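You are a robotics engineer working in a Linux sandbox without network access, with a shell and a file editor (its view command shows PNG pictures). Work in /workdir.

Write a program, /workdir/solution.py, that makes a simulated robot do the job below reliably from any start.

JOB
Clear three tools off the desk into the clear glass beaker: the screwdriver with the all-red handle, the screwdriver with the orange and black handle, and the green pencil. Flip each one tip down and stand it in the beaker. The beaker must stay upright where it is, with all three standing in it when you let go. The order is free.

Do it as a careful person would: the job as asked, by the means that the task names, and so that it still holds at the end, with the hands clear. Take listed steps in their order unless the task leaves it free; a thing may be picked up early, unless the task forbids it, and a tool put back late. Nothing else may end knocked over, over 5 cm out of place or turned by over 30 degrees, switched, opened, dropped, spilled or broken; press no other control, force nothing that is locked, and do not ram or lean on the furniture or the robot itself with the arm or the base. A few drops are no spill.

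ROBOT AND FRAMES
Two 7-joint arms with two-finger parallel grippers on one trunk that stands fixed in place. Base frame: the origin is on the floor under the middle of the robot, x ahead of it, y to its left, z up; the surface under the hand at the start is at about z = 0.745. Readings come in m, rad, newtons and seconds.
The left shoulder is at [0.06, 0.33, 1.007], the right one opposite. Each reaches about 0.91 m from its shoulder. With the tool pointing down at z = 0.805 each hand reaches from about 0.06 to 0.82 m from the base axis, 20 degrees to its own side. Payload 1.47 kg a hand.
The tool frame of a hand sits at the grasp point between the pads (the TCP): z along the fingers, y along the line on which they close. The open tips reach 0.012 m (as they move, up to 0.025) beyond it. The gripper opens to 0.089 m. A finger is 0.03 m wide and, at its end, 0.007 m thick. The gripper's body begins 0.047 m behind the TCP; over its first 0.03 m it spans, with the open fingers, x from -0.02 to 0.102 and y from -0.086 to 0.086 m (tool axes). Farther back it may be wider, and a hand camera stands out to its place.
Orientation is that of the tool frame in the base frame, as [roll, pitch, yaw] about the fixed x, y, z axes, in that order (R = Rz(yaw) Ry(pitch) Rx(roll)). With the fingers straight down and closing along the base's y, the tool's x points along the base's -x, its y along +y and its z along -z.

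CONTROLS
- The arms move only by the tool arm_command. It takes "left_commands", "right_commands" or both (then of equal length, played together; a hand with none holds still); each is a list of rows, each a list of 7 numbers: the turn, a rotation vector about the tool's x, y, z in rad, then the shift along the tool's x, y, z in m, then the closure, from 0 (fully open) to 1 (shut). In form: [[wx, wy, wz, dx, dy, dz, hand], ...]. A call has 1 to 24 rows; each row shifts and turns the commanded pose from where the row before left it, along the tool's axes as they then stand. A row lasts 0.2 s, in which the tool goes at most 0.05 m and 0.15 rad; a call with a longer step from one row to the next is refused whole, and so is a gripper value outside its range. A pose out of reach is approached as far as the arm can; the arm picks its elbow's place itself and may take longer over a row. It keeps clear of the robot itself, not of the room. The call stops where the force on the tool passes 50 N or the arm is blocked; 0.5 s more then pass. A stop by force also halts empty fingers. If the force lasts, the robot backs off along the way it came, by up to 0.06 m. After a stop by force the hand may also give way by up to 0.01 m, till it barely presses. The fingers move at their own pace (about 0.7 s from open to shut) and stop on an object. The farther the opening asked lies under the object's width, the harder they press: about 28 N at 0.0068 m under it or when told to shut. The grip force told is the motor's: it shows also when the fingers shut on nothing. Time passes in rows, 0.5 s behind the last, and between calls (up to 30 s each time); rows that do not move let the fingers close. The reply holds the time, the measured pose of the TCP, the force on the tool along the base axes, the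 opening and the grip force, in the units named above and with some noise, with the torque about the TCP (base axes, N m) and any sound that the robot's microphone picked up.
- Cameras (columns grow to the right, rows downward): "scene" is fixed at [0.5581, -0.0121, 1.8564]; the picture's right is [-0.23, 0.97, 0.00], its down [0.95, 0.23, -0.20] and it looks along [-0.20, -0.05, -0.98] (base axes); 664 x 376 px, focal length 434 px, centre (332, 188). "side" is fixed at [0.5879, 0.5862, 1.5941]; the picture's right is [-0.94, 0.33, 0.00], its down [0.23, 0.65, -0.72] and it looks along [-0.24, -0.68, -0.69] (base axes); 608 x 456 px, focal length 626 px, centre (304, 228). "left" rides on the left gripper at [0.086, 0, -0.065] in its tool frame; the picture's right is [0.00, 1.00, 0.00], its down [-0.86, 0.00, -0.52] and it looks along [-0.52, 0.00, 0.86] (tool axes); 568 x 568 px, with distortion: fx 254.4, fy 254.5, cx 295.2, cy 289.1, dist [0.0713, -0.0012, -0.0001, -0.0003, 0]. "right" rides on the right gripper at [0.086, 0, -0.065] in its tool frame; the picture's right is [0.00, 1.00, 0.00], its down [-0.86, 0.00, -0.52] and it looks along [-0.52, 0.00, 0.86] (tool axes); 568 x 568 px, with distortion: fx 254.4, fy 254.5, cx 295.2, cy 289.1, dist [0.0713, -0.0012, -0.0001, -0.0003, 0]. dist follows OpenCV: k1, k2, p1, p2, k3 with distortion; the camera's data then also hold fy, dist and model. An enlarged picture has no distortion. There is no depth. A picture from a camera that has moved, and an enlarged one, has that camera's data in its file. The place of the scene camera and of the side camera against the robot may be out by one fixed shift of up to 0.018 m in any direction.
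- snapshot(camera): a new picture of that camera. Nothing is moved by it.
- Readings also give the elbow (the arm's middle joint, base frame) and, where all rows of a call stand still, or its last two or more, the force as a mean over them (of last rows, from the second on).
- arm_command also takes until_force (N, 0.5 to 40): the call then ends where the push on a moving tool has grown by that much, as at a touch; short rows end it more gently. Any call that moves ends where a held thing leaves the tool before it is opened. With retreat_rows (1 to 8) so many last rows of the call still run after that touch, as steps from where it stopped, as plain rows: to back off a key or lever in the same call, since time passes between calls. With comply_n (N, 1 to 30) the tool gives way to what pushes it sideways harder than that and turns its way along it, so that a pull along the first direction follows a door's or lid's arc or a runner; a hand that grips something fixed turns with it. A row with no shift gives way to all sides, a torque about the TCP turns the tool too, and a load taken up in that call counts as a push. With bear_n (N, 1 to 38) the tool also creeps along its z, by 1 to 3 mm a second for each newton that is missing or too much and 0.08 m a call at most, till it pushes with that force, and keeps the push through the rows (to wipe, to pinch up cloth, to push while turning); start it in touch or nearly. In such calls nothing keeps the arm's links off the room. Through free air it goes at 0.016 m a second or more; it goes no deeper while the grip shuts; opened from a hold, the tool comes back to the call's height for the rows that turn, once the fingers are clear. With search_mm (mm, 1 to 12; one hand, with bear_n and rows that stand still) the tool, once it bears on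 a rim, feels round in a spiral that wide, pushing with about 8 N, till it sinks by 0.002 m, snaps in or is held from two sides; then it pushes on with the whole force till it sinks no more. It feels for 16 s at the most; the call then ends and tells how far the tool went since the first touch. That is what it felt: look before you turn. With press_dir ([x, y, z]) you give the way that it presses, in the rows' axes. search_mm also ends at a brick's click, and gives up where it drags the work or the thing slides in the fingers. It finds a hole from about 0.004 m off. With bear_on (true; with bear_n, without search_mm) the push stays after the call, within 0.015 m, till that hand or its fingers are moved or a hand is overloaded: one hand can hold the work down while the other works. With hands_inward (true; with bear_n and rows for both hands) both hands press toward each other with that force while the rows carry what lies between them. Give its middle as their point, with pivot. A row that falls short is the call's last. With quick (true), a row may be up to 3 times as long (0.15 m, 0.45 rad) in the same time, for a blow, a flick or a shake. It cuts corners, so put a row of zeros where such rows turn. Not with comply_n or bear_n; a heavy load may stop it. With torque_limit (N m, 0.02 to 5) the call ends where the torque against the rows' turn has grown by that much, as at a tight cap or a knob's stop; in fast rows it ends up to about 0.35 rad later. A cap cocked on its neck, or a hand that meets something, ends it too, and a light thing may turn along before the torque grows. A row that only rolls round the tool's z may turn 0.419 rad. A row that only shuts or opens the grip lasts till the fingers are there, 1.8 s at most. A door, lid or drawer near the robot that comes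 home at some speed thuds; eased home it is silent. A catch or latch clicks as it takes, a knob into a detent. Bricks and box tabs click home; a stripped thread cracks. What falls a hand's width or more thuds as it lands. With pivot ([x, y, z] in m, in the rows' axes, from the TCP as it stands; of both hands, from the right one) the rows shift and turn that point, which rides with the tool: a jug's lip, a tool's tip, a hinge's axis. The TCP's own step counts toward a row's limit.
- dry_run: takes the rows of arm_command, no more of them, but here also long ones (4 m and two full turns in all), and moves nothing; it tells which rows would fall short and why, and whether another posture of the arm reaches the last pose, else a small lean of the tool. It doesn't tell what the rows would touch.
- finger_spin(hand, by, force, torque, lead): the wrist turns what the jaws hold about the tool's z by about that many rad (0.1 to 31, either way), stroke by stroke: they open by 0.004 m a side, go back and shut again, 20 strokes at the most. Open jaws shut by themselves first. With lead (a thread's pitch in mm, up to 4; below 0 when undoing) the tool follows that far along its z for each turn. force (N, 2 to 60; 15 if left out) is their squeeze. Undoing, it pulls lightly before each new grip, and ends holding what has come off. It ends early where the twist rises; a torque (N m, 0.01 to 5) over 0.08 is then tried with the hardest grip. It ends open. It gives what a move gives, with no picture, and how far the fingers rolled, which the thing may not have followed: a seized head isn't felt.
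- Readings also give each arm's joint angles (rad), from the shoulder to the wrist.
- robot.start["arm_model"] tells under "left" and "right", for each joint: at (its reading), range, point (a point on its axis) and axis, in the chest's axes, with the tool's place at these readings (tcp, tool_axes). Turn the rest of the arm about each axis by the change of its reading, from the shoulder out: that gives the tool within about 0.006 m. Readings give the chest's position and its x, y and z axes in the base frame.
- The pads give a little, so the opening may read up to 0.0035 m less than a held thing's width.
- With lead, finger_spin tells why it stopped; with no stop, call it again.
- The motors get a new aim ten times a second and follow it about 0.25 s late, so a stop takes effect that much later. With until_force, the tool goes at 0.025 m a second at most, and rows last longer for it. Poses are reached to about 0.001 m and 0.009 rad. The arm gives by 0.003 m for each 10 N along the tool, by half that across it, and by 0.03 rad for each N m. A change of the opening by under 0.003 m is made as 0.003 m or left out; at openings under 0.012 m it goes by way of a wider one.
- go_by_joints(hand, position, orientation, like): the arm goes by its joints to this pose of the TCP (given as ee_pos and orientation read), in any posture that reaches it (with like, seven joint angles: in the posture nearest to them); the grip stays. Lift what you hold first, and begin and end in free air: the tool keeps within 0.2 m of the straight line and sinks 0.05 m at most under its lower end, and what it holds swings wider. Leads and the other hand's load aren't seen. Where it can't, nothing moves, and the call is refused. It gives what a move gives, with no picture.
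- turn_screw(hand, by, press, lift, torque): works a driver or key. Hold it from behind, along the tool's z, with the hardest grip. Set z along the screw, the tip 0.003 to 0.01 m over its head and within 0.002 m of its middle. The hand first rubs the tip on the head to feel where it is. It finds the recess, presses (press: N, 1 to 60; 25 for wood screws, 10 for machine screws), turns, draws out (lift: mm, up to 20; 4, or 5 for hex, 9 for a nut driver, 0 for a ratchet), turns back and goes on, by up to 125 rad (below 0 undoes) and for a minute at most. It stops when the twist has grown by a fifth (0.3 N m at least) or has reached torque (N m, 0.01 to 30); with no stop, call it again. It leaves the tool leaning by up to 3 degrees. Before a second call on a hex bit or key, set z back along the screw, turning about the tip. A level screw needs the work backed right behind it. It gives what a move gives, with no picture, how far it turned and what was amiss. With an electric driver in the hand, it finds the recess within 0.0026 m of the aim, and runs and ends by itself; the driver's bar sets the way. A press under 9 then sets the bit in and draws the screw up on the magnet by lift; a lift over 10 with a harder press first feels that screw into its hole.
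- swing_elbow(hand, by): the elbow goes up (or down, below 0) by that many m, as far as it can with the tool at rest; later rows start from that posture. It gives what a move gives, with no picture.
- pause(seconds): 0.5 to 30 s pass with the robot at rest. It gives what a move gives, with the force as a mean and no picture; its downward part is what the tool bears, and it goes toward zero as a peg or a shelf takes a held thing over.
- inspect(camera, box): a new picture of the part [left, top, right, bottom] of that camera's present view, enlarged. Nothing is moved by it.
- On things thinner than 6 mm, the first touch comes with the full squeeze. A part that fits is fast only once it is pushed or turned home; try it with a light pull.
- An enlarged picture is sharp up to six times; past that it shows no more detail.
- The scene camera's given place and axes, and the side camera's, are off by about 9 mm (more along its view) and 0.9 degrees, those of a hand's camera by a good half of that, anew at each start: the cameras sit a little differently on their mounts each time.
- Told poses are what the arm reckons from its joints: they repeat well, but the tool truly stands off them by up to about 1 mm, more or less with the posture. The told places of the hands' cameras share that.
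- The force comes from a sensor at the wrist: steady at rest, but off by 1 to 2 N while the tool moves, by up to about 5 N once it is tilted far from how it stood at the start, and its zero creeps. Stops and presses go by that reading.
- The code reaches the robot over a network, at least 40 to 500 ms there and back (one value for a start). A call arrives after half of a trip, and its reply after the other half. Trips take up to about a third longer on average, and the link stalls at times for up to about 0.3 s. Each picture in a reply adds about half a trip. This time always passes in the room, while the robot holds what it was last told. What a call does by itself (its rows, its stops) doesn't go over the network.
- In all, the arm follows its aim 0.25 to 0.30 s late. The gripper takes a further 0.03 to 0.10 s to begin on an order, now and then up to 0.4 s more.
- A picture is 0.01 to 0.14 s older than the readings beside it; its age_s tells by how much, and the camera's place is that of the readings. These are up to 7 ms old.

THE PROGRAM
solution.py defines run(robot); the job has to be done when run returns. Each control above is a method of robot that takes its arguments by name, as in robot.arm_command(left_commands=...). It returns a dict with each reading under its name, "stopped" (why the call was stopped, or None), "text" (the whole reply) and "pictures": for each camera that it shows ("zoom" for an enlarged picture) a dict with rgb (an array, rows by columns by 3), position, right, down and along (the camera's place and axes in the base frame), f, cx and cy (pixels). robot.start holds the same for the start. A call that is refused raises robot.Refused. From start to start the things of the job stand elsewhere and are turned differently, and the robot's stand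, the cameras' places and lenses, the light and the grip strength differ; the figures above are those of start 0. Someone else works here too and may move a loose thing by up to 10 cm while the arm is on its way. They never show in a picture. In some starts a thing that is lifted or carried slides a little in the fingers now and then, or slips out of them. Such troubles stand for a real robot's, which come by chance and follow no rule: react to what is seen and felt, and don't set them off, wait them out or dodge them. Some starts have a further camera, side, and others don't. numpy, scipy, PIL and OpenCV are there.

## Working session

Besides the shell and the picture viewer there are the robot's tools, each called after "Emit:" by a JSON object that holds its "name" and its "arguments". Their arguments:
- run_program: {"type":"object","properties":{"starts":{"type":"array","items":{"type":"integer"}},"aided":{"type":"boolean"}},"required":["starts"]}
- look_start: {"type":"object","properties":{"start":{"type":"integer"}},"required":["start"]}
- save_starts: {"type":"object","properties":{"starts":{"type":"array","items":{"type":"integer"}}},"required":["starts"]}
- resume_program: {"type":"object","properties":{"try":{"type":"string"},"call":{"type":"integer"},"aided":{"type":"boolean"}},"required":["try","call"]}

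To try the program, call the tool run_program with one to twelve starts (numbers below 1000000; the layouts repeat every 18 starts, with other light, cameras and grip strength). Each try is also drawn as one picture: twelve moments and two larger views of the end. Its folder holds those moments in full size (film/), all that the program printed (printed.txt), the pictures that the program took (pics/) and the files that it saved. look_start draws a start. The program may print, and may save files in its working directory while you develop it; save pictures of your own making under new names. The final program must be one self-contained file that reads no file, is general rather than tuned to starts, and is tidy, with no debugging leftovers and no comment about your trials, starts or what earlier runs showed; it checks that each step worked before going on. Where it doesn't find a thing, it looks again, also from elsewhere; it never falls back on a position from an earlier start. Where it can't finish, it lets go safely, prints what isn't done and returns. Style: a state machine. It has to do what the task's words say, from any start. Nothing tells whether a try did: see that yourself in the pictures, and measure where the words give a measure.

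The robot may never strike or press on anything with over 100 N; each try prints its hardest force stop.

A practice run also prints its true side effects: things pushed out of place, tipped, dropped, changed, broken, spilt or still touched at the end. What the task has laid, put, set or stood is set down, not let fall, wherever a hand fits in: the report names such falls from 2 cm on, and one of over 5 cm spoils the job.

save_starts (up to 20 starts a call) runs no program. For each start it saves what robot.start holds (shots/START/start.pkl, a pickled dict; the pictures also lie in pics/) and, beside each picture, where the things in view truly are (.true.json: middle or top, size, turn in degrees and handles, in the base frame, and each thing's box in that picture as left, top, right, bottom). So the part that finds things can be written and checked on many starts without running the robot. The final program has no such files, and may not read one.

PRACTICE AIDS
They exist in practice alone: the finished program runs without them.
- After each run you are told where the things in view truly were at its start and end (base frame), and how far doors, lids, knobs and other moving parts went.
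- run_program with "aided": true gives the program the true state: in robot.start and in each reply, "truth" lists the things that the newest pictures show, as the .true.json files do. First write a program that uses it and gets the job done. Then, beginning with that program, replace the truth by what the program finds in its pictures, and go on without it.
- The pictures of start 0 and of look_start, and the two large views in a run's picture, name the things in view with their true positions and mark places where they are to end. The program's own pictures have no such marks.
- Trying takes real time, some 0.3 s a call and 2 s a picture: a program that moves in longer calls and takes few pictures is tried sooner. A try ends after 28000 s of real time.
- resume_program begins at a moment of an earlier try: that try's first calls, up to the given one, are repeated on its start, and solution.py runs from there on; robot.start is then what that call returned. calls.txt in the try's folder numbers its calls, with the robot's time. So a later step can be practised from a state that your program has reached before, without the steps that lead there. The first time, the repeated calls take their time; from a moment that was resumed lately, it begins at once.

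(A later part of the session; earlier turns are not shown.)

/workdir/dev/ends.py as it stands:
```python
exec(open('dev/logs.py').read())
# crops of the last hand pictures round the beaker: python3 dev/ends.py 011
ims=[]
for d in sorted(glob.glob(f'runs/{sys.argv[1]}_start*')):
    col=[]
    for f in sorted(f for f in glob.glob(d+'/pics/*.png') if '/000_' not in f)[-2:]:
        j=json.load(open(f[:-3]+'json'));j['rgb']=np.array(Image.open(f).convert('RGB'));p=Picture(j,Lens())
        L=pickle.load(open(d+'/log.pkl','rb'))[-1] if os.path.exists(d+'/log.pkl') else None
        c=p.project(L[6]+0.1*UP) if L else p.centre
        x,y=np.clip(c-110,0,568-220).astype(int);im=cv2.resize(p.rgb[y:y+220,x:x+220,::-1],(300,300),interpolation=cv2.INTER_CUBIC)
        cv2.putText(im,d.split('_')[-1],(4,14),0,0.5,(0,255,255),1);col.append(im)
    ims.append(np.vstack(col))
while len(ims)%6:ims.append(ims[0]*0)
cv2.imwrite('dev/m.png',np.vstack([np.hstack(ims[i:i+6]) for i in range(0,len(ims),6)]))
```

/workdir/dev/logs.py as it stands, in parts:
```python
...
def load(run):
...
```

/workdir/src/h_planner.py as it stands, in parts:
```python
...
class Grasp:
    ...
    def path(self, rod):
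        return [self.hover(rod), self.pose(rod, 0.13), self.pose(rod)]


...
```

Emit:
{"name": "run_program", "arguments": {"starts": [2019,2020,2021,2022,2023,2024]}}

```text
start 2019: the program ran to its end; ended at 434 s after 265 calls; force stops 0; side effects: none; picture: runs/030_start2019/film.png
truly, at the start (base frame, m): insulated screwdriver middle [0.728, -0.185, 0.755], turned 103.0 degrees; glass beaker middle [0.472, -0.15, 0.8], turned -142.0 degrees; cross screwdriver middle [0.327, 0.283, 0.76], turned -20.0 degrees; pencil middle [0.355, -0.178, 0.749], turned -64.0 degrees; speaker plug middle [0.528, 0.13, 0.752], turned -177.0 degrees; dummy load middle [0.608, 0.21, 0.781], turned -90.0 degrees; speaker lead middle [0.574, -0.015, 0.748]; fuse cap middle [0.594, -0.45, 0.896], turned -91.0 degrees; rectifier retainer middle [0.623, -0.338, 0.857], turned to -0.0 degrees (shut 0.0, open 14.0)
truly, at the end (base frame, m): insulated screwdriver middle [0.453, -0.152, 0.845], turned -36.0 degrees; glass beaker middle [0.472, -0.15, 0.8], turned -142.0 degrees; cross screwdriver middle [0.465, -0.135, 0.847], turned -79.0 degrees; pencil middle [0.488, -0.15, 0.831], turned 158.0 degrees; amplifier standby switch middle [0.588, -0.534, 0.892], turned to 18.0 degrees (shut -18.0, open 18.0); amplifier power switch middle [0.589, -0.507, 0.886], turned to -18.0 degrees (shut -18.0, open 18.0); fuse cap middle [0.594, -0.45, 0.896], turned -91.0 degrees; spare preamp valve middle [0.585, 0.545, 0.798], turned -90.0 degrees; spare rectifier valve middle [0.58, 0.66, 0.815], turned -90.0 degrees
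truly, parts that move: rectifier retainer turns from 0 (shut) to 14 (open) degrees: -0 at the start, -0 to -0 on the way, -0 at the end; amplifier standby switch turns from -18 (shut) to 18 (open) degrees: 18 at the start, 18 to 18 on the way, 18 at the end; amplifier power switch turns from -18 (shut) to 18 (open) degrees: -18 at the start, -18 to -18 on the way, -18 at the end; bench outlet switch turns from -12 (shut) to 12 (open) degrees: -12 at the start, -12 to -12 on the way, -12 at the end; left power valve retainer turns from 0 (shut) to 14 (open) degrees: -0 at the start, -0 to -0 on the way, -0 at the end; right power valve retainer turns from 0 (shut) to 14 (open) degrees: -0 at the start, -0 to -0 on the way, -0 at the end; reverb knob turns from -140 (shut) to 140 (open) degrees: -50 at the start, -50 to -50 on the way, -50 at the end; test button slides from 0 (shut) to 2 (open) mm: -0 at the start, -0 to -0 on the way, -0 at the end
All three tools stand tip down in the beaker.

start 2020: the program ran to its end; ended at 590 s after 275 calls; force stops 0; side effects: none; picture: runs/030_start2020/film.png
truly, at the start (base frame, m): insulated screwdriver middle [0.678, -0.185, 0.755], turned 103.0 degrees; glass beaker middle [0.414, -0.23, 0.8], turned 135.0 degrees; cross screwdriver middle [0.393, 0.023, 0.76], turned -119.0 degrees; pencil middle [0.235, -0.147, 0.749], turned 48.0 degrees; fuse cap middle [0.544, -0.45, 0.896], turned -91.0 degrees; rectifier retainer middle [0.573, -0.338, 0.857], turned to -0.0 degrees (shut 0.0, open 14.0); left power valve retainer middle [0.572, -0.404, 0.857], turned to -0.0 degrees (shut 0.0, open 14.0); amplifier power switch middle [0.539, -0.507, 0.886], turned to -18.0 degrees (shut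 -18.0, open 18.0); rectifier valve middle [0.587, -0.347, 0.833], turned -91.0 degrees; amplifier standby switch middle [0.538, -0.534, 0.892], turned to 18.0 degrees (shut -18.0, open 18.0); power valve middle [0.586, -0.413, 0.831], turned -91.0 degrees; power valve middle [0.584, -0.483, 0.831], turned -91.0 degrees; pine block middle [0.651, -0.315, 0.815], turned -94.0 degrees; valve shield middle [0.582, -0.567, 0.836], turned -91.0 degrees; reverb knob middle [0.734, -0.414, 0.89], turned to -50.0 degrees (shut -140.0, open 140.0); amplifier chassis middle [0.636, -0.581, 0.858], turned -91.0 degrees
truly, at the end (base frame, m): insulated screwdriver middle [0.412, -0.246, 0.842], turned -76.0 degrees; glass beaker middle [0.414, -0.23, 0.8], turned 135.0 degrees; cross screwdriver middle [0.417, -0.211, 0.846], turned -98.0 degrees; pencil middle [0.429, -0.226, 0.831], turned 171.0 degrees; amplifier standby switch middle [0.538, -0.534, 0.892], turned to 18.0 degrees (shut -18.0, open 18.0); amplifier power switch middle [0.539, -0.507, 0.886], turned to -18.0 degrees (shut -18.0, open 18.0); fuse cap middle [0.544, -0.45, 0.896], turned -91.0 degrees; right power valve retainer middle [0.57, -0.474, 0.857], turned to -0.0 degrees (shut 0.0, open 14.0); spare preamp valve middle [0.535, 0.545, 0.798], turned -90.0 degrees; spare rectifier valve middle [0.53, 0.66, 0.815], turned -90.0 degrees; valve shield middle [0.582, -0.567, 0.836], turned -91.0 degrees; power valve middle [0.584, -0.483, 0.831], turned -91.0 degrees; valve shield middle [0.581, -0.613, 0.836], turned -91.0 degrees; power valve middle [0.586, -0.413, 0.831], turned -91.0 degrees; valve rack middle [0.515, 0.6, 0.756], turned -90.0 degrees; spare power valve middle [0.53, 0.72, 0.817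], turned -90.0 degrees
truly, parts that move: rectifier retainer turns from 0 (shut) to 14 (open) degrees: -0 at the start, -0 to -0 on the way, -0 at the end; left power valve retainer turns from 0 (shut) to 14 (open) degrees: -0 at the start, -0 to -0 on the way, -0 at the end; amplifier power switch turns from -18 (shut) to 18 (open) degrees: -18 at the start, -18 to -18 on the way, -18 at the end; amplifier standby switch turns from -18 (shut) to 18 (open) degrees: 18 at the start, 18 to 18 on the way, 18 at the end; reverb knob turns from -140 (shut) to 140 (open) degrees: -50 at the start, -50 to -50 on the way, -50 at the end; bench outlet switch turns from -12 (shut) to 12 (open) degrees: -12 at the start, -12 to -12 on the way, -12 at the end; bass knob turns from -140 (shut) to 140 (open) degrees: -50 at the start, -50 to -50 on the way, -50 at the end; right power valve retainer turns from 0 (shut) to 14 (open) degrees: -0 at the start, -0 to -0 on the way, -0 at the end
take: the green pencil is not seen under the hand
All three tools stand tip down in the beaker.

start 2021: the program ran to its end; ended at 671 s after 348 calls; force stops 0; side effects: none; picture: runs/030_start2021/film.png
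truly, at the start (base frame, m): insulated screwdriver middle [0.678, -0.135, 0.755], turned 103.0 degrees; glass beaker middle [0.368, -0.21, 0.8], turned 23.0 degrees; cross screwdriver middle [0.282, 0.281, 0.76], turned 35.0 degrees; pencil middle [0.399, 0.034, 0.749], turned 45.0 degrees; speaker plug middle [0.478, 0.18, 0.752], turned -177.0 degrees; dummy load middle [0.558, 0.26, 0.781], turned -90.0 degrees; speaker lead middle [0.524, 0.035, 0.748]; amplifier cord middle [0.611, 0.022, 0.768]; note pad middle [0.738, 0.072, 0.857], turned -121.0 degrees; fuse cap middle [0.544, -0.4, 0.896], turned -91.0 degrees; amplifier plug middle [0.655, 0.372, 0.793], turned -90.0 degrees; rectifier valve middle [0.587, -0.297, 0.833], turned -91.0 degrees; amplifier power switch middle [0.539, -0.457, 0.886], turned to -18.0 degrees (shut -18.0, open 18.0); amplifier standby switch middle [0.538, -0.484, 0.892], turned to 18.0 degrees (shut -18.0, open 18.0); power valve middle [0.586, -0.363, 0.831], turned -91.0 degrees
truly, at the end (base frame, m): insulated screwdriver middle [0.358, -0.223, 0.843], turned -2.0 degrees; glass beaker middle [0.368, -0.21, 0.8], turned 23.0 degrees; cross screwdriver middle [0.363, -0.199, 0.849], turned -62.0 degrees; pencil middle [0.383, -0.209, 0.83], turned 166.0 degrees; amplifier standby switch middle [0.538, -0.484, 0.892], turned to 18.0 degrees (shut -18.0, open 18.0); amplifier power switch middle [0.539, -0.457, 0.886], turned to -18.0 degrees (shut -18.0, open 18.0); fuse cap middle [0.544, -0.4, 0.896], turned -91.0 degrees; valve shield middle [0.582, -0.517, 0.836], turned -91.0 degrees; valve shield middle [0.581, -0.563, 0.836], turned -91.0 degrees; valve shield middle [0.58, -0.608, 0.836], turned -91.0 degrees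; power valve middle [0.584, -0.433, 0.831], turned -91.0 degrees; amplifier chassis middle [0.636, -0.531, 0.858], turned -91.0 degrees; valve rack middle [0.515, 0.65, 0.756], turned -90.0 degrees; valve shield middle [0.578, -0.694, 0.836], turned -91.0 degrees; power valve middle [0.586, -0.363, 0.831], turned -91.0 degrees
truly, parts that move: amplifier power switch turns from -18 (shut) to 18 (open) degrees: -18 at the start, -18 to -18 on the way, -18 at the end; amplifier standby switch turns from -18 (shut) to 18 (open) degrees: 18 at the start, 18 to 18 on the way, 18 at the end; bench outlet switch turns from -12 (shut) to 12 (open) degrees: -12 at the start, -12 to -12 on the way, -12 at the end; reverb knob turns from -140 (shut) to 140 (open) degrees: -50 at the start, -50 to -50 on the way, -50 at the end; bass knob turns from -140 (shut) to 140 (open) degrees: -50 at the start, -50 to -50 on the way, -50 at the end; rectifier retainer turns from 0 (shut) to 14 (open) degrees: -0 at the start, -0 to -0 on the way, -0 at the end; left power valve retainer turns from 0 (shut) to 14 (open) degrees: -0 at the start, -0 to -0 on the way, -0 at the end; right power valve retainer turns from 0 (shut) to 14 (open) degrees: -0 at the start, -0 to -0 on the way, -0 at the end
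lift: the right hand did not get through (stopped in row 16 (right hand): the held thing left the tool; the commanded pose is now the measured one)
The green pencil has slipped out of the fingers.
lift: the right hand did not get through (stopped in row 7 (right hand): the held thing left the tool; the commanded pose is now the measured one)
The green pencil has slipped out of the fingers.
take: the orange and black screwdriver is not seen under the hand
All three tools stand tip down in the beaker.

start 2022: the program ran to its end; ended at 473 s after 274 calls; force stops 0; side effects: none; picture: runs/030_start2022/film.png
truly, at the start (base frame, m): insulated screwdriver middle [0.678, -0.235, 0.755], turned 103.0 degrees; glass beaker middle [0.396, 0.131, 0.8], turned -20.0 degrees; cross screwdriver middle [0.279, -0.001, 0.76], turned 94.0 degrees; pencil middle [0.302, -0.233, 0.749], turned 163.0 degrees; fuse cap middle [0.544, -0.5, 0.896], turned -91.0 degrees; rectifier valve middle [0.587, -0.397, 0.833], turned -91.0 degrees; amplifier power switch middle [0.539, -0.557, 0.886], turned to -18.0 degrees (shut -18.0, open 18.0); power valve middle [0.586, -0.463, 0.831], turned -91.0 degrees; amplifier standby switch middle [0.538, -0.584, 0.892], turned to 18.0 degrees (shut -18.0, open 18.0); pine block middle [0.651, -0.365, 0.815], turned -94.0 degrees; speaker plug middle [0.478, 0.08, 0.752], turned -177.0 degrees; power valve middle [0.584, -0.533, 0.831], turned -91.0 degrees; speaker lead middle [0.524, -0.065, 0.748]; dummy load middle [0.558, 0.16, 0.781], turned -90.0 degrees
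truly, at the end (base frame, m): insulated screwdriver middle [0.387, 0.117, 0.842], turned -104.0 degrees; glass beaker middle [0.396, 0.131, 0.8], turned -20.0 degrees; cross screwdriver middle [0.394, 0.143, 0.849], turned -78.0 degrees; pencil middle [0.411, 0.128, 0.83], turned 164.0 degrees; fuse cap middle [0.544, -0.5, 0.896], turned -91.0 degrees; amplifier standby switch middle [0.538, -0.584, 0.892], turned to 18.0 degrees (shut -18.0, open 18.0); amplifier power switch middle [0.539, -0.557, 0.886], turned to -18.0 degrees (shut -18.0, open 18.0); right power valve retainer middle [0.57, -0.524, 0.857], turned to -0.0 degrees (shut 0.0, open 14.0); left power valve retainer middle [0.572, -0.454, 0.857], turned to -0.0 degrees (shut 0.0, open 14.0); spare rectifier valve middle [0.53, 0.61, 0.815], turned -90.0 degrees; spare preamp valve middle [0.535, 0.495, 0.798], turned -90.0 degrees; spare power valve middle [0.53, 0.67, 0.817], turned -90.0 degrees; power valve middle [0.584, -0.533, 0.831], turned -91.0 degrees; power valve middle [0.586, -0.463, 0.831], turned -91.0 degrees; valve shield middle [0.582, -0.617, 0.836], turned -91.0 degrees; valve rack middle [0.515, 0.55, 0.756], turned -90.0 degrees
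truly, parts that move: amplifier power switch turns from -18 (shut) to 18 (open) degrees: -18 at the start, -18 to -18 on the way, -18 at the end; amplifier standby switch turns from -18 (shut) to 18 (open) degrees: 18 at the start, 18 to 18 on the way, 18 at the end; bench outlet switch turns from -12 (shut) to 12 (open) degrees: -12 at the start, -12 to -12 on the way, -12 at the end; test button slides from 0 (shut) to 2 (open) mm: -0 at the start, -0 to -0 on the way, -0 at the end; rectifier retainer turns from 0 (shut) to 14 (open) degrees: -0 at the start, -0 to -0 on the way, -0 at the end; reverb knob turns from -140 (shut) to 140 (open) degrees: -50 at the start, -50 to -50 on the way, -50 at the end; left power valve retainer turns from 0 (shut) to 14 (open) degrees: -0 at the start, -0 to -0 on the way, -0 at the end; right power valve retainer turns from 0 (shut) to 14 (open) degrees: -0 at the start, -0 to -0 on the way, -0 at the end
take: the green pencil is not seen under the hand
All three tools stand tip down in the beaker.

start 2023: the program ran to its end; ended at 381 s after 233 calls; force stops 0; side effects: none; picture: runs/030_start2023/film.png
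truly, at the start (base frame, m): insulated screwdriver middle [0.678, -0.235, 0.755], turned 103.0 degrees; glass beaker middle [0.432, -0.289, 0.8], turned 160.0 degrees; cross screwdriver middle [0.347, 0.175, 0.76], turned -97.0 degrees; pencil middle [0.337, -0.233, 0.749], turned -78.0 degrees; fuse cap middle [0.544, -0.5, 0.896], turned -91.0 degrees; amplifier power switch middle [0.539, -0.557, 0.886], turned to -18.0 degrees (shut -18.0, open 18.0); amplifier standby switch middle [0.538, -0.584, 0.892], turned to 18.0 degrees (shut -18.0, open 18.0); rectifier valve middle [0.587, -0.397, 0.833], turned -91.0 degrees; power valve middle [0.586, -0.463, 0.831], turned -91.0 degrees; speaker plug middle [0.478, 0.08, 0.752], turned -177.0 degrees; power valve middle [0.584, -0.533, 0.831], turned -91.0 degrees; dummy load middle [0.558, 0.16, 0.781], turned -90.0 degrees; pine block middle [0.651, -0.365, 0.815], turned -94.0 degrees; speaker lead middle [0.524, -0.065, 0.748]; valve shield middle [0.582, -0.617, 0.836], turned -91.0 degrees; amplifier chassis middle [0.636, -0.631, 0.858], turned -91.0 degrees
truly, at the end (base frame, m): insulated screwdriver middle [0.427, -0.304, 0.842], turned -71.0 degrees; glass beaker middle [0.432, -0.289, 0.8], turned 160.0 degrees; cross screwdriver middle [0.421, -0.272, 0.847], turned -84.0 degrees; pencil middle [0.447, -0.287, 0.83], turned 171.0 degrees; fuse cap middle [0.544, -0.5, 0.896], turned -91.0 degrees; amplifier standby switch middle [0.538, -0.584, 0.892], turned to 18.0 degrees (shut -18.0, open 18.0); amplifier power switch middle [0.539, -0.557, 0.886], turned to -18.0 degrees (shut -18.0, open 18.0); right power valve retainer middle [0.57, -0.524, 0.857], turned to -0.0 degrees (shut 0.0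, open 14.0); left power valve retainer middle [0.572, -0.454, 0.857], turned to -0.0 degrees (shut 0.0, open 14.0); spare rectifier valve middle [0.53, 0.61, 0.815], turned -90.0 degrees; spare preamp valve middle [0.535, 0.495, 0.798], turned -90.0 degrees; spare power valve middle [0.53, 0.67, 0.817], turned -90.0 degrees; power valve middle [0.584, -0.533, 0.831], turned -91.0 degrees; power valve middle [0.586, -0.463, 0.831], turned -91.0 degrees; valve shield middle [0.582, -0.617, 0.836], turned -91.0 degrees; valve rack middle [0.515, 0.55, 0.756], turned -90.0 degrees
truly, parts that move: amplifier power switch turns from -18 (shut) to 18 (open) degrees: -18 at the start, -18 to -18 on the way, -18 at the end; amplifier standby switch turns from -18 (shut) to 18 (open) degrees: 18 at the start, 18 to 18 on the way, 18 at the end; bench outlet switch turns from -12 (shut) to 12 (open) degrees: -12 at the start, -12 to -12 on the way, -12 at the end; test button slides from 0 (shut) to 2 (open) mm: -0 at the start, -0 to -0 on the way, -0 at the end; reverb knob turns from -140 (shut) to 140 (open) degrees: -50 at the start, -50 to -50 on the way, -50 at the end; rectifier retainer turns from 0 (shut) to 14 (open) degrees: -0 at the start, -0 to -0 on the way, -0 at the end; bass knob turns from -140 (shut) to 140 (open) degrees: -50 at the start, -50 to -50 on the way, -50 at the end; treble knob turns from -140 (shut) to 140 (open) degrees: -50 at the start, -50 to -50 on the way, -50 at the end
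All three tools stand tip down in the beaker.

start 2024: the program ran to its end; ended at 459 s after 289 calls; force stops 0; side effects: none; picture: runs/030_start2024/film.png
truly, at the start (base frame, m): insulated screwdriver middle [0.678, -0.185, 0.755], turned 103.0 degrees; glass beaker middle [0.247, -0.053, 0.8], turned 131.0 degrees; cross screwdriver middle [0.364, 0.293, 0.76], turned -163.0 degrees; pencil middle [0.327, -0.22, 0.749], turned 108.0 degrees; rectifier valve middle [0.587, -0.347, 0.833], turned -91.0 degrees; fuse cap middle [0.544, -0.45, 0.896], turned -91.0 degrees; pine block middle [0.651, -0.315, 0.815], turned -94.0 degrees; power valve middle [0.586, -0.413, 0.831], turned -91.0 degrees; speaker lead middle [0.524, -0.015, 0.748]; amplifier power switch middle [0.539, -0.507, 0.886], turned to -18.0 degrees (shut -18.0, open 18.0); amplifier cord middle [0.611, -0.028, 0.768]; speaker plug middle [0.478, 0.13, 0.752], turned -177.0 degrees; amplifier standby switch middle [0.538, -0.534, 0.892], turned to 18.0 degrees (shut -18.0, open 18.0); dummy load middle [0.558, 0.21, 0.781], turned -90.0 degrees; power valve middle [0.584, -0.483, 0.831], turned -91.0 degrees; reverb knob middle [0.734, -0.414, 0.89], turned to -50.0 degrees (shut -140.0, open 140.0)
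truly, at the end (base frame, m): insulated screwdriver middle [0.238, -0.067, 0.843], turned 8.0 degrees; glass beaker middle [0.247, -0.053, 0.8], turned 131.0 degrees; cross screwdriver middle [0.24, -0.038, 0.847], turned -88.0 degrees; pencil middle [0.263, -0.05, 0.83], turned 169.0 degrees; amplifier standby switch middle [0.538, -0.534, 0.892], turned to 18.0 degrees (shut -18.0, open 18.0); amplifier power switch middle [0.539, -0.507, 0.886], turned to -18.0 degrees (shut -18.0, open 18.0); fuse cap middle [0.544, -0.45, 0.896], turned -91.0 degrees; right power valve retainer middle [0.57, -0.474, 0.857], turned to -0.0 degrees (shut 0.0, open 14.0); spare preamp valve middle [0.535, 0.545, 0.798], turned -90.0 degrees; spare rectifier valve middle [0.53, 0.66, 0.815], turned -90.0 degrees; valve shield middle [0.582, -0.567, 0.836], turned -91.0 degrees; power valve middle [0.584, -0.483, 0.831], turned -91.0 degrees; valve shield middle [0.581, -0.613, 0.836], turned -91.0 degrees; power valve middle [0.586, -0.413, 0.831], turned -91.0 degrees; valve rack middle [0.515, 0.6, 0.756], turned -90.0 degrees; spare power valve middle [0.53, 0.72, 0.817], turned -90.0 degrees
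truly, parts that move: amplifier power switch turns from -18 (shut) to 18 (open) degrees: -18 at the start, -18 to -18 on the way, -18 at the end; amplifier standby switch turns from -18 (shut) to 18 (open) degrees: 18 at the start, 18 to 18 on the way, 18 at the end; reverb knob turns from -140 (shut) to 140 (open) degrees: -50 at the start, -50 to -50 on the way, -50 at the end; bench outlet switch turns from -12 (shut) to 12 (open) degrees: -12 at the start, -12 to -12 on the way, -12 at the end; test button slides from 0 (shut) to 2 (open) mm: -0 at the start, -0 to -0 on the way, -0 at the end; rectifier retainer turns from 0 (shut) to 14 (open) degrees: -0 at the start, -0 to -0 on the way, -0 at the end; bass knob turns from -140 (shut) to 140 (open) degrees: -50 at the start, -50 to -50 on the way, -50 at the end; left power valve retainer turns from 0 (shut) to 14 (open) degrees: -0 at the start, -0 to -0 on the way, -0 at the end
take: the green pencil is not seen under the hand
All three tools stand tip down in the beaker.
```

```bash
cd /workdir; cat > dev/t62.py <<'E'
import cv2,numpy as np,glob,os,json,sys
rows=[]
for run in sys.argv[1:]:
    f=sorted(x for x in glob.glob(f'runs/{run}/pics/*.png') if '/000_' not in x)
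    z=[json.load(open(x[:-3]+'json'))['position'][2] for x in f]
    # a low look followed by a survey look
    i=next(i for i in range(6,len(f)-1) if z[i]<0.98 and z[i+1]>1.1 and f[i+1].endswith('left.png') and abs(z[i+1]-1.15)<0.004)
    rows.append(np.vstack([cv2.putText(cv2.resize(cv2.imread(x),(330,330)),run[-4:]+' '+os.path.basename(x),(4,16),0,0.55,(0,255,255),2) for x in f[i-1:i+1]]))
cv2.imwrite('dev/m.png',np.hstack(rows))
E
python3 dev/t62.py 029_start2014 030_start2020 030_start2022 030_start2024
```

```text
(no output)
```

View /workdir/dev/m.png

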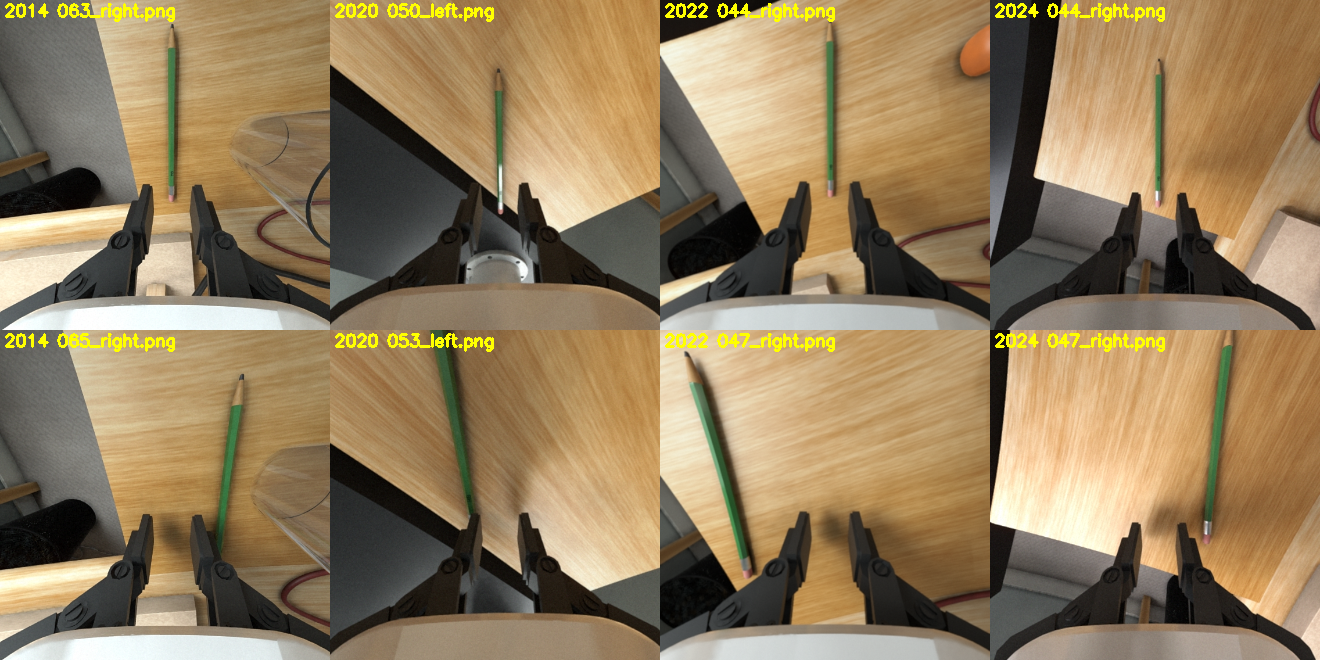

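Emit:
{"name": "run_program", "arguments": {"starts": [2025,2026,2027,2028,2029,2030]}}

```text
start 2025: the program ran to its end; ended at 513 s after 257 calls; force stops 0; side effects: none; picture: runs/031_start2025/film.png
truly, at the start (base frame, m): insulated screwdriver middle [0.678, -0.135, 0.755], turned 103.0 degrees; glass beaker middle [0.401, 0.097, 0.8], turned -46.0 degrees; cross screwdriver middle [0.263, 0.178, 0.76], turned 94.0 degrees; pencil middle [0.293, -0.164, 0.749], turned 6.0 degrees; fuse cap middle [0.544, -0.4, 0.896], turned -91.0 degrees; rectifier valve middle [0.587, -0.297, 0.833], turned -91.0 degrees; speaker plug middle [0.478, 0.18, 0.752], turned -177.0 degrees
truly, at the end (base frame, m): insulated screwdriver middle [0.402, 0.081, 0.843], turned -102.0 degrees; glass beaker middle [0.401, 0.097, 0.8], turned -46.0 degrees; cross screwdriver middle [0.391, 0.105, 0.849], turned -57.0 degrees; pencil middle [0.416, 0.101, 0.83], turned 176.0 degrees; amplifier standby switch middle [0.538, -0.484, 0.892], turned to 18.0 degrees (shut -18.0, open 18.0); amplifier power switch middle [0.539, -0.457, 0.886], turned to -18.0 degrees (shut -18.0, open 18.0); fuse cap middle [0.544, -0.4, 0.896], turned -91.0 degrees; right power valve retainer middle [0.57, -0.424, 0.857], turned to -0.0 degrees (shut 0.0, open 14.0); spare preamp valve middle [0.535, 0.595, 0.798], turned -90.0 degrees; valve shield middle [0.582, -0.517, 0.836], turned -91.0 degrees; valve shield middle [0.581, -0.563, 0.836], turned -91.0 degrees; valve shield middle [0.58, -0.608, 0.836], turned -91.0 degrees; power valve middle [0.584, -0.433, 0.831], turned -91.0 degrees; amplifier chassis middle [0.636, -0.531, 0.858], turned -91.0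 degrees; valve rack middle [0.515, 0.65, 0.756], turned -90.0 degrees; valve shield middle [0.578, -0.694, 0.836], turned -91.0 degrees
truly, parts that move: amplifier standby switch turns from -18 (shut) to 18 (open) degrees: 18 at the start, 18 to 18 on the way, 18 at the end; amplifier power switch turns from -18 (shut) to 18 (open) degrees: -18 at the start, -18 to -18 on the way, -18 at the end; bench outlet switch turns from -12 (shut) to 12 (open) degrees: -12 at the start, -12 to -12 on the way, -12 at the end; reverb knob turns from -140 (shut) to 140 (open) degrees: -50 at the start, -50 to -50 on the way, -50 at the end; bass knob turns from -140 (shut) to 140 (open) degrees: -50 at the start, -50 to -50 on the way, -50 at the end; test button slides from 0 (shut) to 2 (open) mm: -0 at the start, -0 to -0 on the way, -0 at the end; right power valve retainer turns from 0 (shut) to 14 (open) degrees: -0 at the start, -0 to -0 on the way, -0 at the end
lift: the left hand did not get through (stopped in row 8 (left hand): the held thing left the tool; the commanded pose is now the measured one)
The green pencil has slipped out of the fingers.
All three tools stand tip down in the beaker.

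start 2026: the program ran to its end; ended at 408 s after 232 calls; force stops 0; side effects: none; picture: runs/031_start2026/film.png
truly, at the start (base frame, m): insulated screwdriver middle [0.678, -0.185, 0.755], turned 103.0 degrees; glass beaker middle [0.313, -0.215, 0.8], turned 85.0 degrees; cross screwdriver middle [0.348, 0.275, 0.76], turned -178.0 degrees; pencil middle [0.258, -0.043, 0.749], turned -13.0 degrees; fuse cap middle [0.544, -0.45, 0.896], turned -91.0 degrees; speaker plug middle [0.478, 0.13, 0.752], turned -177.0 degrees; dummy load middle [0.558, 0.21, 0.781], turned -90.0 degrees; rectifier valve middle [0.587, -0.347, 0.833], turned -91.0 degrees; amplifier power switch middle [0.539, -0.507, 0.886], turned to -18.0 degrees (shut -18.0, open 18.0)
truly, at the end (base frame, m): insulated screwdriver middle [0.303, -0.228, 0.843], turned -136.0 degrees; glass beaker middle [0.313, -0.215, 0.8], turned 86.0 degrees; cross screwdriver middle [0.304, -0.198, 0.846], turned -82.0 degrees; pencil middle [0.328, -0.219, 0.83], turned 157.0 degrees; amplifier standby switch middle [0.538, -0.534, 0.892], turned to 18.0 degrees (shut -18.0, open 18.0); amplifier power switch middle [0.539, -0.507, 0.886], turned to -18.0 degrees (shut -18.0, open 18.0); fuse cap middle [0.544, -0.45, 0.896], turned -91.0 degrees; right power valve retainer middle [0.57, -0.474, 0.857], turned to -0.0 degrees (shut 0.0, open 14.0); spare preamp valve middle [0.535, 0.545, 0.798], turned -90.0 degrees; spare rectifier valve middle [0.53, 0.66, 0.815], turned -90.0 degrees; valve shield middle [0.582, -0.567, 0.836], turned -91.0 degrees; power valve middle [0.584, -0.483, 0.831], turned -91.0 degrees; valve shield middle [0.581, -0.613, 0.836],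 turned -91.0 degrees; power valve middle [0.586, -0.413, 0.831], turned -91.0 degrees; valve rack middle [0.515, 0.6, 0.756], turned -90.0 degrees; valve shield middle [0.58, -0.658, 0.836], turned -91.0 degrees
truly, parts that move: amplifier power switch turns from -18 (shut) to 18 (open) degrees: -18 at the start, -18 to -18 on the way, -18 at the end; amplifier standby switch turns from -18 (shut) to 18 (open) degrees: 18 at the start, 18 to 18 on the way, 18 at the end; bench outlet switch turns from -12 (shut) to 12 (open) degrees: -12 at the start, -12 to -12 on the way, -12 at the end; test button slides from 0 (shut) to 2 (open) mm: -0 at the start, -0 to -0 on the way, -0 at the end; reverb knob turns from -140 (shut) to 140 (open) degrees: -50 at the start, -50 to -50 on the way, -50 at the end; bass knob turns from -140 (shut) to 140 (open) degrees: -50 at the start, -50 to -50 on the way, -50 at the end; rectifier retainer turns from 0 (shut) to 14 (open) degrees: -0 at the start, -0 to -0 on the way, -0 at the end; right power valve retainer turns from 0 (shut) to 14 (open) degrees: -0 at the start, -0 to -0 on the way, -0 at the end
All three tools stand tip down in the beaker.

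start 2027: the program ran to its end; ended at 506 s after 275 calls; force stops 0; side effects: none; picture: runs/031_start2027/film.png
truly, at the start (base frame, m): insulated screwdriver middle [0.678, -0.185, 0.755], turned 103.0 degrees; glass beaker middle [0.415, -0.004, 0.8], turned -76.0 degrees; cross screwdriver middle [0.374, 0.324, 0.76], turned 73.0 degrees; pencil middle [0.301, 0.033, 0.749], turned -58.0 degrees; dummy load middle [0.558, 0.21, 0.781], turned -90.0 degrees; speaker plug middle [0.478, 0.13, 0.752], turned -177.0 degrees; amplifier plug middle [0.655, 0.322, 0.793], turned -90.0 degrees; speaker lead middle [0.524, -0.015, 0.748]; rectifier valve middle [0.587, -0.347, 0.833], turned -91.0 degrees; fuse cap middle [0.544, -0.45, 0.896], turned -91.0 degrees; amplifier cord middle [0.611, -0.028, 0.768]; note pad middle [0.738, 0.022, 0.857], turned -121.0 degrees; bench outlet switch middle [0.659, 0.4, 0.784], turned to -12.0 degrees (shut -12.0, open 12.0); pine block middle [0.651, -0.315, 0.815], turned -94.0 degrees; power valve middle [0.586, -0.413, 0.831], turned -91.0 degrees
truly, at the end (base frame, m): insulated screwdriver middle [0.411, -0.02, 0.843], turned 33.0 degrees; glass beaker middle [0.415, -0.004, 0.8], turned -76.0 degrees; cross screwdriver middle [0.403, 0.002, 0.85], turned -51.0 degrees; pencil middle [0.43, -0.004, 0.83], turned 165.0 degrees; amplifier standby switch middle [0.538, -0.534, 0.892], turned to 18.0 degrees (shut -18.0, open 18.0); amplifier power switch middle [0.539, -0.507, 0.886], turned to -18.0 degrees (shut -18.0, open 18.0); fuse cap middle [0.544, -0.45, 0.896], turned -91.0 degrees; right power valve retainer middle [0.57, -0.474, 0.857], turned to -0.0 degrees (shut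 0.0, open 14.0); spare preamp valve middle [0.535, 0.545, 0.798], turned -90.0 degrees; spare rectifier valve middle [0.53, 0.66, 0.815], turned -90.0 degrees; valve shield middle [0.582, -0.567, 0.836], turned -91.0 degrees; power valve middle [0.584, -0.483, 0.831], turned -91.0 degrees; valve shield middle [0.581, -0.613, 0.836], turned -91.0 degrees; power valve middle [0.586, -0.413, 0.831], turned -91.0 degrees; valve rack middle [0.515, 0.6, 0.756], turned -90.0 degrees; valve shield middle [0.58, -0.658, 0.836], turned -91.0 degrees
truly, parts that move: bench outlet switch turns from -12 (shut) to 12 (open) degrees: -12 at the start, -12 to -12 on the way, -12 at the end; amplifier standby switch turns from -18 (shut) to 18 (open) degrees: 18 at the start, 18 to 18 on the way, 18 at the end; amplifier power switch turns from -18 (shut) to 18 (open) degrees: -18 at the start, -18 to -18 on the way, -18 at the end; right power valve retainer turns from 0 (shut) to 14 (open) degrees: -0 at the start, -0 to -0 on the way, -0 at the end; reverb knob turns from -140 (shut) to 140 (open) degrees: -50 at the start, -50 to -50 on the way, -50 at the end; bass knob turns from -140 (shut) to 140 (open) degrees: -50 at the start, -50 to -50 on the way, -50 at the end; rectifier retainer turns from 0 (shut) to 14 (open) degrees: -0 at the start, -0 to -0 on the way, -0 at the end; left power valve retainer turns from 0 (shut) to 14 (open) degrees: -0 at the start, -0 to -0 on the way, -0 at the end
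lift: the left hand did not get through (stopped in row 8 (left hand): the held thing left the tool; the commanded pose is now the measured one)
The orange and black screwdriver has slipped out of the fingers.
All three tools stand tip down in the beaker.

start 2028: the program ran to its end; ended at 416 s after 231 calls; force stops 0; side effects: none; picture: runs/031_start2028/film.png
truly, at the start (base frame, m): insulated screwdriver middle [0.678, -0.185, 0.755], turned 103.0 degrees; glass beaker middle [0.27, -0.04, 0.8], turned -73.0 degrees; cross screwdriver middle [0.276, 0.11, 0.76], turned 141.0 degrees; pencil middle [0.31, -0.234, 0.749], turned -16.0 degrees; speaker plug middle [0.478, 0.13, 0.752], turned -177.0 degrees; speaker lead middle [0.524, -0.015, 0.748]; dummy load middle [0.558, 0.21, 0.781], turned -90.0 degrees; amplifier cord middle [0.611, -0.028, 0.768]; fuse cap middle [0.544, -0.45, 0.896], turned -91.0 degrees; note pad middle [0.738, 0.022, 0.857], turned -121.0 degrees
truly, at the end (base frame, m): insulated screwdriver middle [0.265, -0.055, 0.842], turned 52.0 degrees; glass beaker middle [0.27, -0.04, 0.8], turned -73.0 degrees; cross screwdriver middle [0.259, -0.032, 0.85], turned -64.0 degrees; pencil middle [0.285, -0.039, 0.83], turned 170.0 degrees; amplifier standby switch middle [0.538, -0.534, 0.892], turned to 18.0 degrees (shut -18.0, open 18.0); amplifier power switch middle [0.539, -0.507, 0.886], turned to -18.0 degrees (shut -18.0, open 18.0); fuse cap middle [0.544, -0.45, 0.896], turned -91.0 degrees; right power valve retainer middle [0.57, -0.474, 0.857], turned to -0.0 degrees (shut 0.0, open 14.0); spare preamp valve middle [0.535, 0.545, 0.798], turned -90.0 degrees; spare rectifier valve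 middle [0.53, 0.66, 0.815], turned -90.0 degrees; valve shield middle [0.582, -0.567, 0.836], turned -91.0 degrees; power valve middle [0.584, -0.483, 0.831], turned -91.0 degrees; valve shield middle [0.581, -0.613, 0.836], turned -91.0 degrees; power valve middle [0.586, -0.413, 0.831], turned -91.0 degrees; valve rack middle [0.515, 0.6, 0.756], turned -90.0 degrees; valve shield middle [0.58, -0.658, 0.836], turned -91.0 degrees
truly, parts that move: amplifier standby switch turns from -18 (shut) to 18 (open) degrees: 18 at the start, 18 to 18 on the way, 18 at the end; amplifier power switch turns from -18 (shut) to 18 (open) degrees: -18 at the start, -18 to -18 on the way, -18 at the end; bench outlet switch turns from -12 (shut) to 12 (open) degrees: -12 at the start, -12 to -12 on the way, -12 at the end; test button slides from 0 (shut) to 2 (open) mm: -0 at the start, -0 to -0 on the way, -0 at the end; rectifier retainer turns from 0 (shut) to 14 (open) degrees: -0 at the start, -0 to -0 on the way, -0 at the end; left power valve retainer turns from 0 (shut) to 14 (open) degrees: -0 at the start, -0 to -0 on the way, -0 at the end; right power valve retainer turns from 0 (shut) to 14 (open) degrees: -0 at the start, -0 to -0 on the way, -0 at the end; reverb knob turns from -140 (shut) to 140 (open) degrees: -50 at the start, -50 to -50 on the way, -50 at the end
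All three tools stand tip down in the beaker.

start 2029: the program ran to its end; ended at 380 s after 229 calls; force stops 0; side effects: none; picture: runs/031_start2029/film.png
truly, at the start (base frame, m): insulated screwdriver middle [0.678, -0.185, 0.755], turned 103.0 degrees; glass beaker middle [0.327, 0.029, 0.8], turned -15.0 degrees; cross screwdriver middle [0.301, 0.21, 0.76], turned -56.0 degrees; pencil middle [0.314, -0.161, 0.749], turned 89.0 degrees; fuse cap middle [0.544, -0.45, 0.896], turned -91.0 degrees; rectifier valve middle [0.587, -0.347, 0.833], turned -91.0 degrees; power valve middle [0.586, -0.413, 0.831], turned -91.0 degrees; amplifier power switch middle [0.539, -0.507, 0.886], turned to -18.0 degrees (shut -18.0, open 18.0); pine block middle [0.651, -0.315, 0.815], turned -94.0 degrees; amplifier standby switch middle [0.538, -0.534, 0.892], turned to 18.0 degrees (shut -18.0, open 18.0); speaker plug middle [0.478, 0.13, 0.752], turned -177.0 degrees; power valve middle [0.584, -0.483, 0.831], turned -91.0 degrees; dummy load middle [0.558, 0.21, 0.781], turned -90.0 degrees; speaker lead middle [0.524, -0.015, 0.748]; amplifier cord middle [0.611, -0.028, 0.768]
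truly, at the end (base frame, m): insulated screwdriver middle [0.32, 0.015, 0.842], turned -56.0 degrees; glass beaker middle [0.327, 0.029, 0.8], turned -15.0 degrees; cross screwdriver middle [0.325, 0.047, 0.847], turned -98.0 degrees; pencil middle [0.342, 0.033, 0.83], turned -180.0 degrees; amplifier standby switch middle [0.538, -0.534, 0.892], turned to 18.0 degrees (shut -18.0, open 18.0); amplifier power switch middle [0.539, -0.507, 0.886], turned to -18.0 degrees (shut -18.0, open 18.0); fuse cap middle [0.544, -0.45, 0.896], turned -91.0 degrees; right power valve retainer middle [0.57, -0.474, 0.857], turned to -0.0 degrees (shut 0.0, open 14.0); spare preamp valve middle [0.535, 0.545, 0.798], turned -90.0 degrees; spare rectifier valve middle [0.53, 0.66, 0.815], turned -90.0 degrees; valve shield middle [0.582, -0.567, 0.836], turned -91.0 degrees; power valve middle [0.584, -0.483, 0.831], turned -91.0 degrees; valve shield middle [0.581, -0.613, 0.836], turned -91.0 degrees; valve rack middle [0.515, 0.6, 0.756], turned -90.0 degrees; power valve middle [0.586, -0.413, 0.831], turned -91.0 degrees; spare power valve middle [0.53, 0.72, 0.817], turned -90.0 degrees
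truly, parts that move: amplifier power switch turns from -18 (shut) to 18 (open) degrees: -18 at the start, -18 to -18 on the way, -18 at the end; amplifier standby switch turns from -18 (shut) to 18 (open) degrees: 18 at the start, 18 to 18 on the way, 18 at the end; bench outlet switch turns from -12 (shut) to 12 (open) degrees: -12 at the start, -12 to -12 on the way, -12 at the end; rectifier retainer turns from 0 (shut) to 14 (open) degrees: -0 at the start, -0 to -0 on the way, -0 at the end; left power valve retainer turns from 0 (shut) to 14 (open) degrees: -0 at the start, -0 to -0 on the way, -0 at the end; test button slides from 0 (shut) to 2 (open) mm: -0 at the start, -0 to -0 on the way, -0 at the end; valve type knob turns from -50 (shut) to 100 (open) degrees: -0 at the start, -0 to -0 on the way, -0 at the end; reverb knob turns from -140 (shut) to 140 (open) degrees: -50 at the start, -50 to -50 on the way, -50 at the end
All three tools stand tip down in the beaker.

start 2030: the program ran to its end; ended at 431 s after 259 calls; force stops 0; side effects: none; picture: runs/031_start2030/film.png
truly, at the start (base frame, m): insulated screwdriver middle [0.678, -0.185, 0.755], turned 103.0 degrees; glass beaker middle [0.341, -0.009, 0.8], turned 85.0 degrees; cross screwdriver middle [0.245, 0.26, 0.76], turned -61.0 degrees; pencil middle [0.229, -0.234, 0.749], turned -81.0 degrees; speaker plug middle [0.478, 0.13, 0.752], turned -177.0 degrees; dummy load middle [0.558, 0.21, 0.781], turned -90.0 degrees; speaker lead middle [0.524, -0.015, 0.748]; amplifier cord middle [0.611, -0.028, 0.768]; fuse cap middle [0.544, -0.45, 0.896], turned -91.0 degrees; rectifier valve middle [0.587, -0.347, 0.833], turned -91.0 degrees; note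 pad middle [0.738, 0.022, 0.857], turned -121.0 degrees; power valve middle [0.586, -0.413, 0.831], turned -91.0 degrees
truly, at the end (base frame, m): insulated screwdriver middle [0.342, -0.025, 0.843], turned 69.0 degrees; glass beaker middle [0.341, -0.009, 0.8], turned 85.0 degrees; cross screwdriver middle [0.329, -0.006, 0.849], turned -18.0 degrees; pencil middle [0.358, -0.003, 0.831], turned 164.0 degrees; amplifier standby switch middle [0.538, -0.534, 0.892], turned to 18.0 degrees (shut -18.0, open 18.0); amplifier power switch middle [0.539, -0.507, 0.886], turned to -18.0 degrees (shut -18.0, open 18.0); fuse cap middle [0.544, -0.45, 0.896], turned -91.0 degrees; right power valve retainer middle [0.57, -0.474, 0.857], turned to -0.0 degrees (shut 0.0, open 14.0); spare preamp valve middle [0.535, 0.545, 0.798], turned -90.0 degrees; spare rectifier valve middle [0.53, 0.66, 0.815], turned -90.0 degrees; valve shield middle [0.582, -0.567, 0.836], turned -91.0 degrees; power valve middle [0.584, -0.483, 0.831], turned -91.0 degrees; valve shield middle [0.581, -0.613, 0.836], turned -91.0 degrees; power valve middle [0.586, -0.413, 0.831], turned -91.0 degrees; valve rack middle [0.515, 0.6, 0.756], turned -90.0 degrees; spare power valve middle [0.53, 0.72, 0.817], turned -90.0 degrees
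truly, parts that move: amplifier standby switch turns from -18 (shut) to 18 (open) degrees: 18 at the start, 18 to 18 on the way, 18 at the end; amplifier power switch turns from -18 (shut) to 18 (open) degrees: -18 at the start, -18 to -18 on the way, -18 at the end; bench outlet switch turns from -12 (shut) to 12 (open) degrees: -12 at the start, -12 to -12 on the way, -12 at the end; reverb knob turns from -140 (shut) to 140 (open) degrees: -50 at the start, -50 to -50 on the way, -50 at the end; bass knob turns from -140 (shut) to 140 (open) degrees: -50 at the start, -50 to -50 on the way, -50 at the end; rectifier retainer turns from 0 (shut) to 14 (open) degrees: -0 at the start, -0 to -0 on the way, -0 at the end; left power valve retainer turns from 0 (shut) to 14 (open) degrees: -0 at the start, -0 to -0 on the way, -0 at the end; test button slides from 0 (shut) to 2 (open) mm: -0 at the start, -0 to -0 on the way, -0 at the end
All three tools stand tip down in the beaker.
```

```bash
cd /workdir; for r in 029 030 031; do python3 dev/ends.py $r; cp dev/m.png dev/m_$r.png; done; python3 - <<'E'
import cv2,numpy as np
cv2.imwrite('dev/m.png',np.vstack([cv2.imread(f'dev/m_{r}.png')[:300] for r in ('029','030','031')]))
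E
md5sum solution.py dev/solution_v2.py; grep -c "slipped" runs/0{29,30,31}_start*/printed.txt | grep -v ":0"; grep -l "not seen under\|did not shut" runs/0{29,30,31}_start*/printed.txt; grep -n "#" solution.py | grep -v -- "-----" | cut -c1-150
```

```text
ae245b270e9af0dcc49592f38f4630e4  solution.py
ae245b270e9af0dcc49592f38f4630e4  dev/solution_v2.py
runs/029_start2015/printed.txt:1
runs/029_start2017/printed.txt:2
runs/029_start2018/printed.txt:2
runs/030_start2021/printed.txt:2
runs/031_start2025/printed.txt:1
runs/031_start2027/printed.txt:1
runs/029_start2013/printed.txt
runs/029_start2014/printed.txt
runs/030_start2020/printed.txt
runs/030_start2021/printed.txt
runs/030_start2022/printed.txt
runs/030_start2024/printed.txt
133:    outline: tuple    # (place, radius)
134:    bands: tuple      # (from, to, colour); the first one tells this tool from other things
135:    grips: tuple      # where the fingers may take it to stand it in the beaker, best first
136:    holds: tuple      # where they may take it just to move it, best first
137:    width: float      # the opening that holds it
138:    height: float     # of its axis over the desk at the grip, as it lies
387:        self.offset = np.zeros(6)    # by which the arm stood off its reading, where that is known
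824:BENCH_X = 0.46          # the desk is bare up to here; beyond, it is crowded
825:CLUTTER_Z = 0.935       # nothing on it is taller
826:TRAVEL_Z = 0.975        # on long moves the arms and their loads stay above this
873:        self.pictures = []      # those of the latest survey
925:        self.load = dict.fromkeys(HANDS)    # the tool in each hand, in the tool frame
926:        self.trail = {hand: [] for hand in HANDS}    # where each straight move has begun since the last long one
1021:RIM_ROOM = 0.005        # a tool should pass the glass at this distance
1022:RELEASE_PLAY = 0.012    # the fingers open by this much to let it go
1023:MOVING_COST = 7         # of laying a tool down elsewhere and taking it anew
1049:    camera: int = 1     # 1 with the camera on the side of the tool's tip, -1 on the other
1125:    # ---- postures and long moves
1233:    # ---- taking a tool
1331:    # ---- standing a tool in the beaker
1389:    # ---- looking
1438:# For the left hand, mirrored for the right: the camera's place, what it looks at, and what is up in its picture.
1446:CHECK_VIEWS = [(0.12, 0.18), (-0.13, 0.15), (0.02, 0.23)]    # ahead of and beside the beaker
1448:MOST_TRIES = 10         # for each tool
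1449:MOST_CARRIES = 3        # for each grasp
1463:        self.studied = []           # places among the clutter that have been looked at from all sides
1464:        self.unseen = set()         # names of the things whose place no picture has confirmed
1468:        self.carries = 0            # how often the tool in hand has been taken to the beaker
1481:    # ---- states
1549:                least = GOOD if back > 0.03 else 0.7 * GOOD    # from close by, a handle hides its own end
1684:    # ---- moving
1750:    # ---- looking
```

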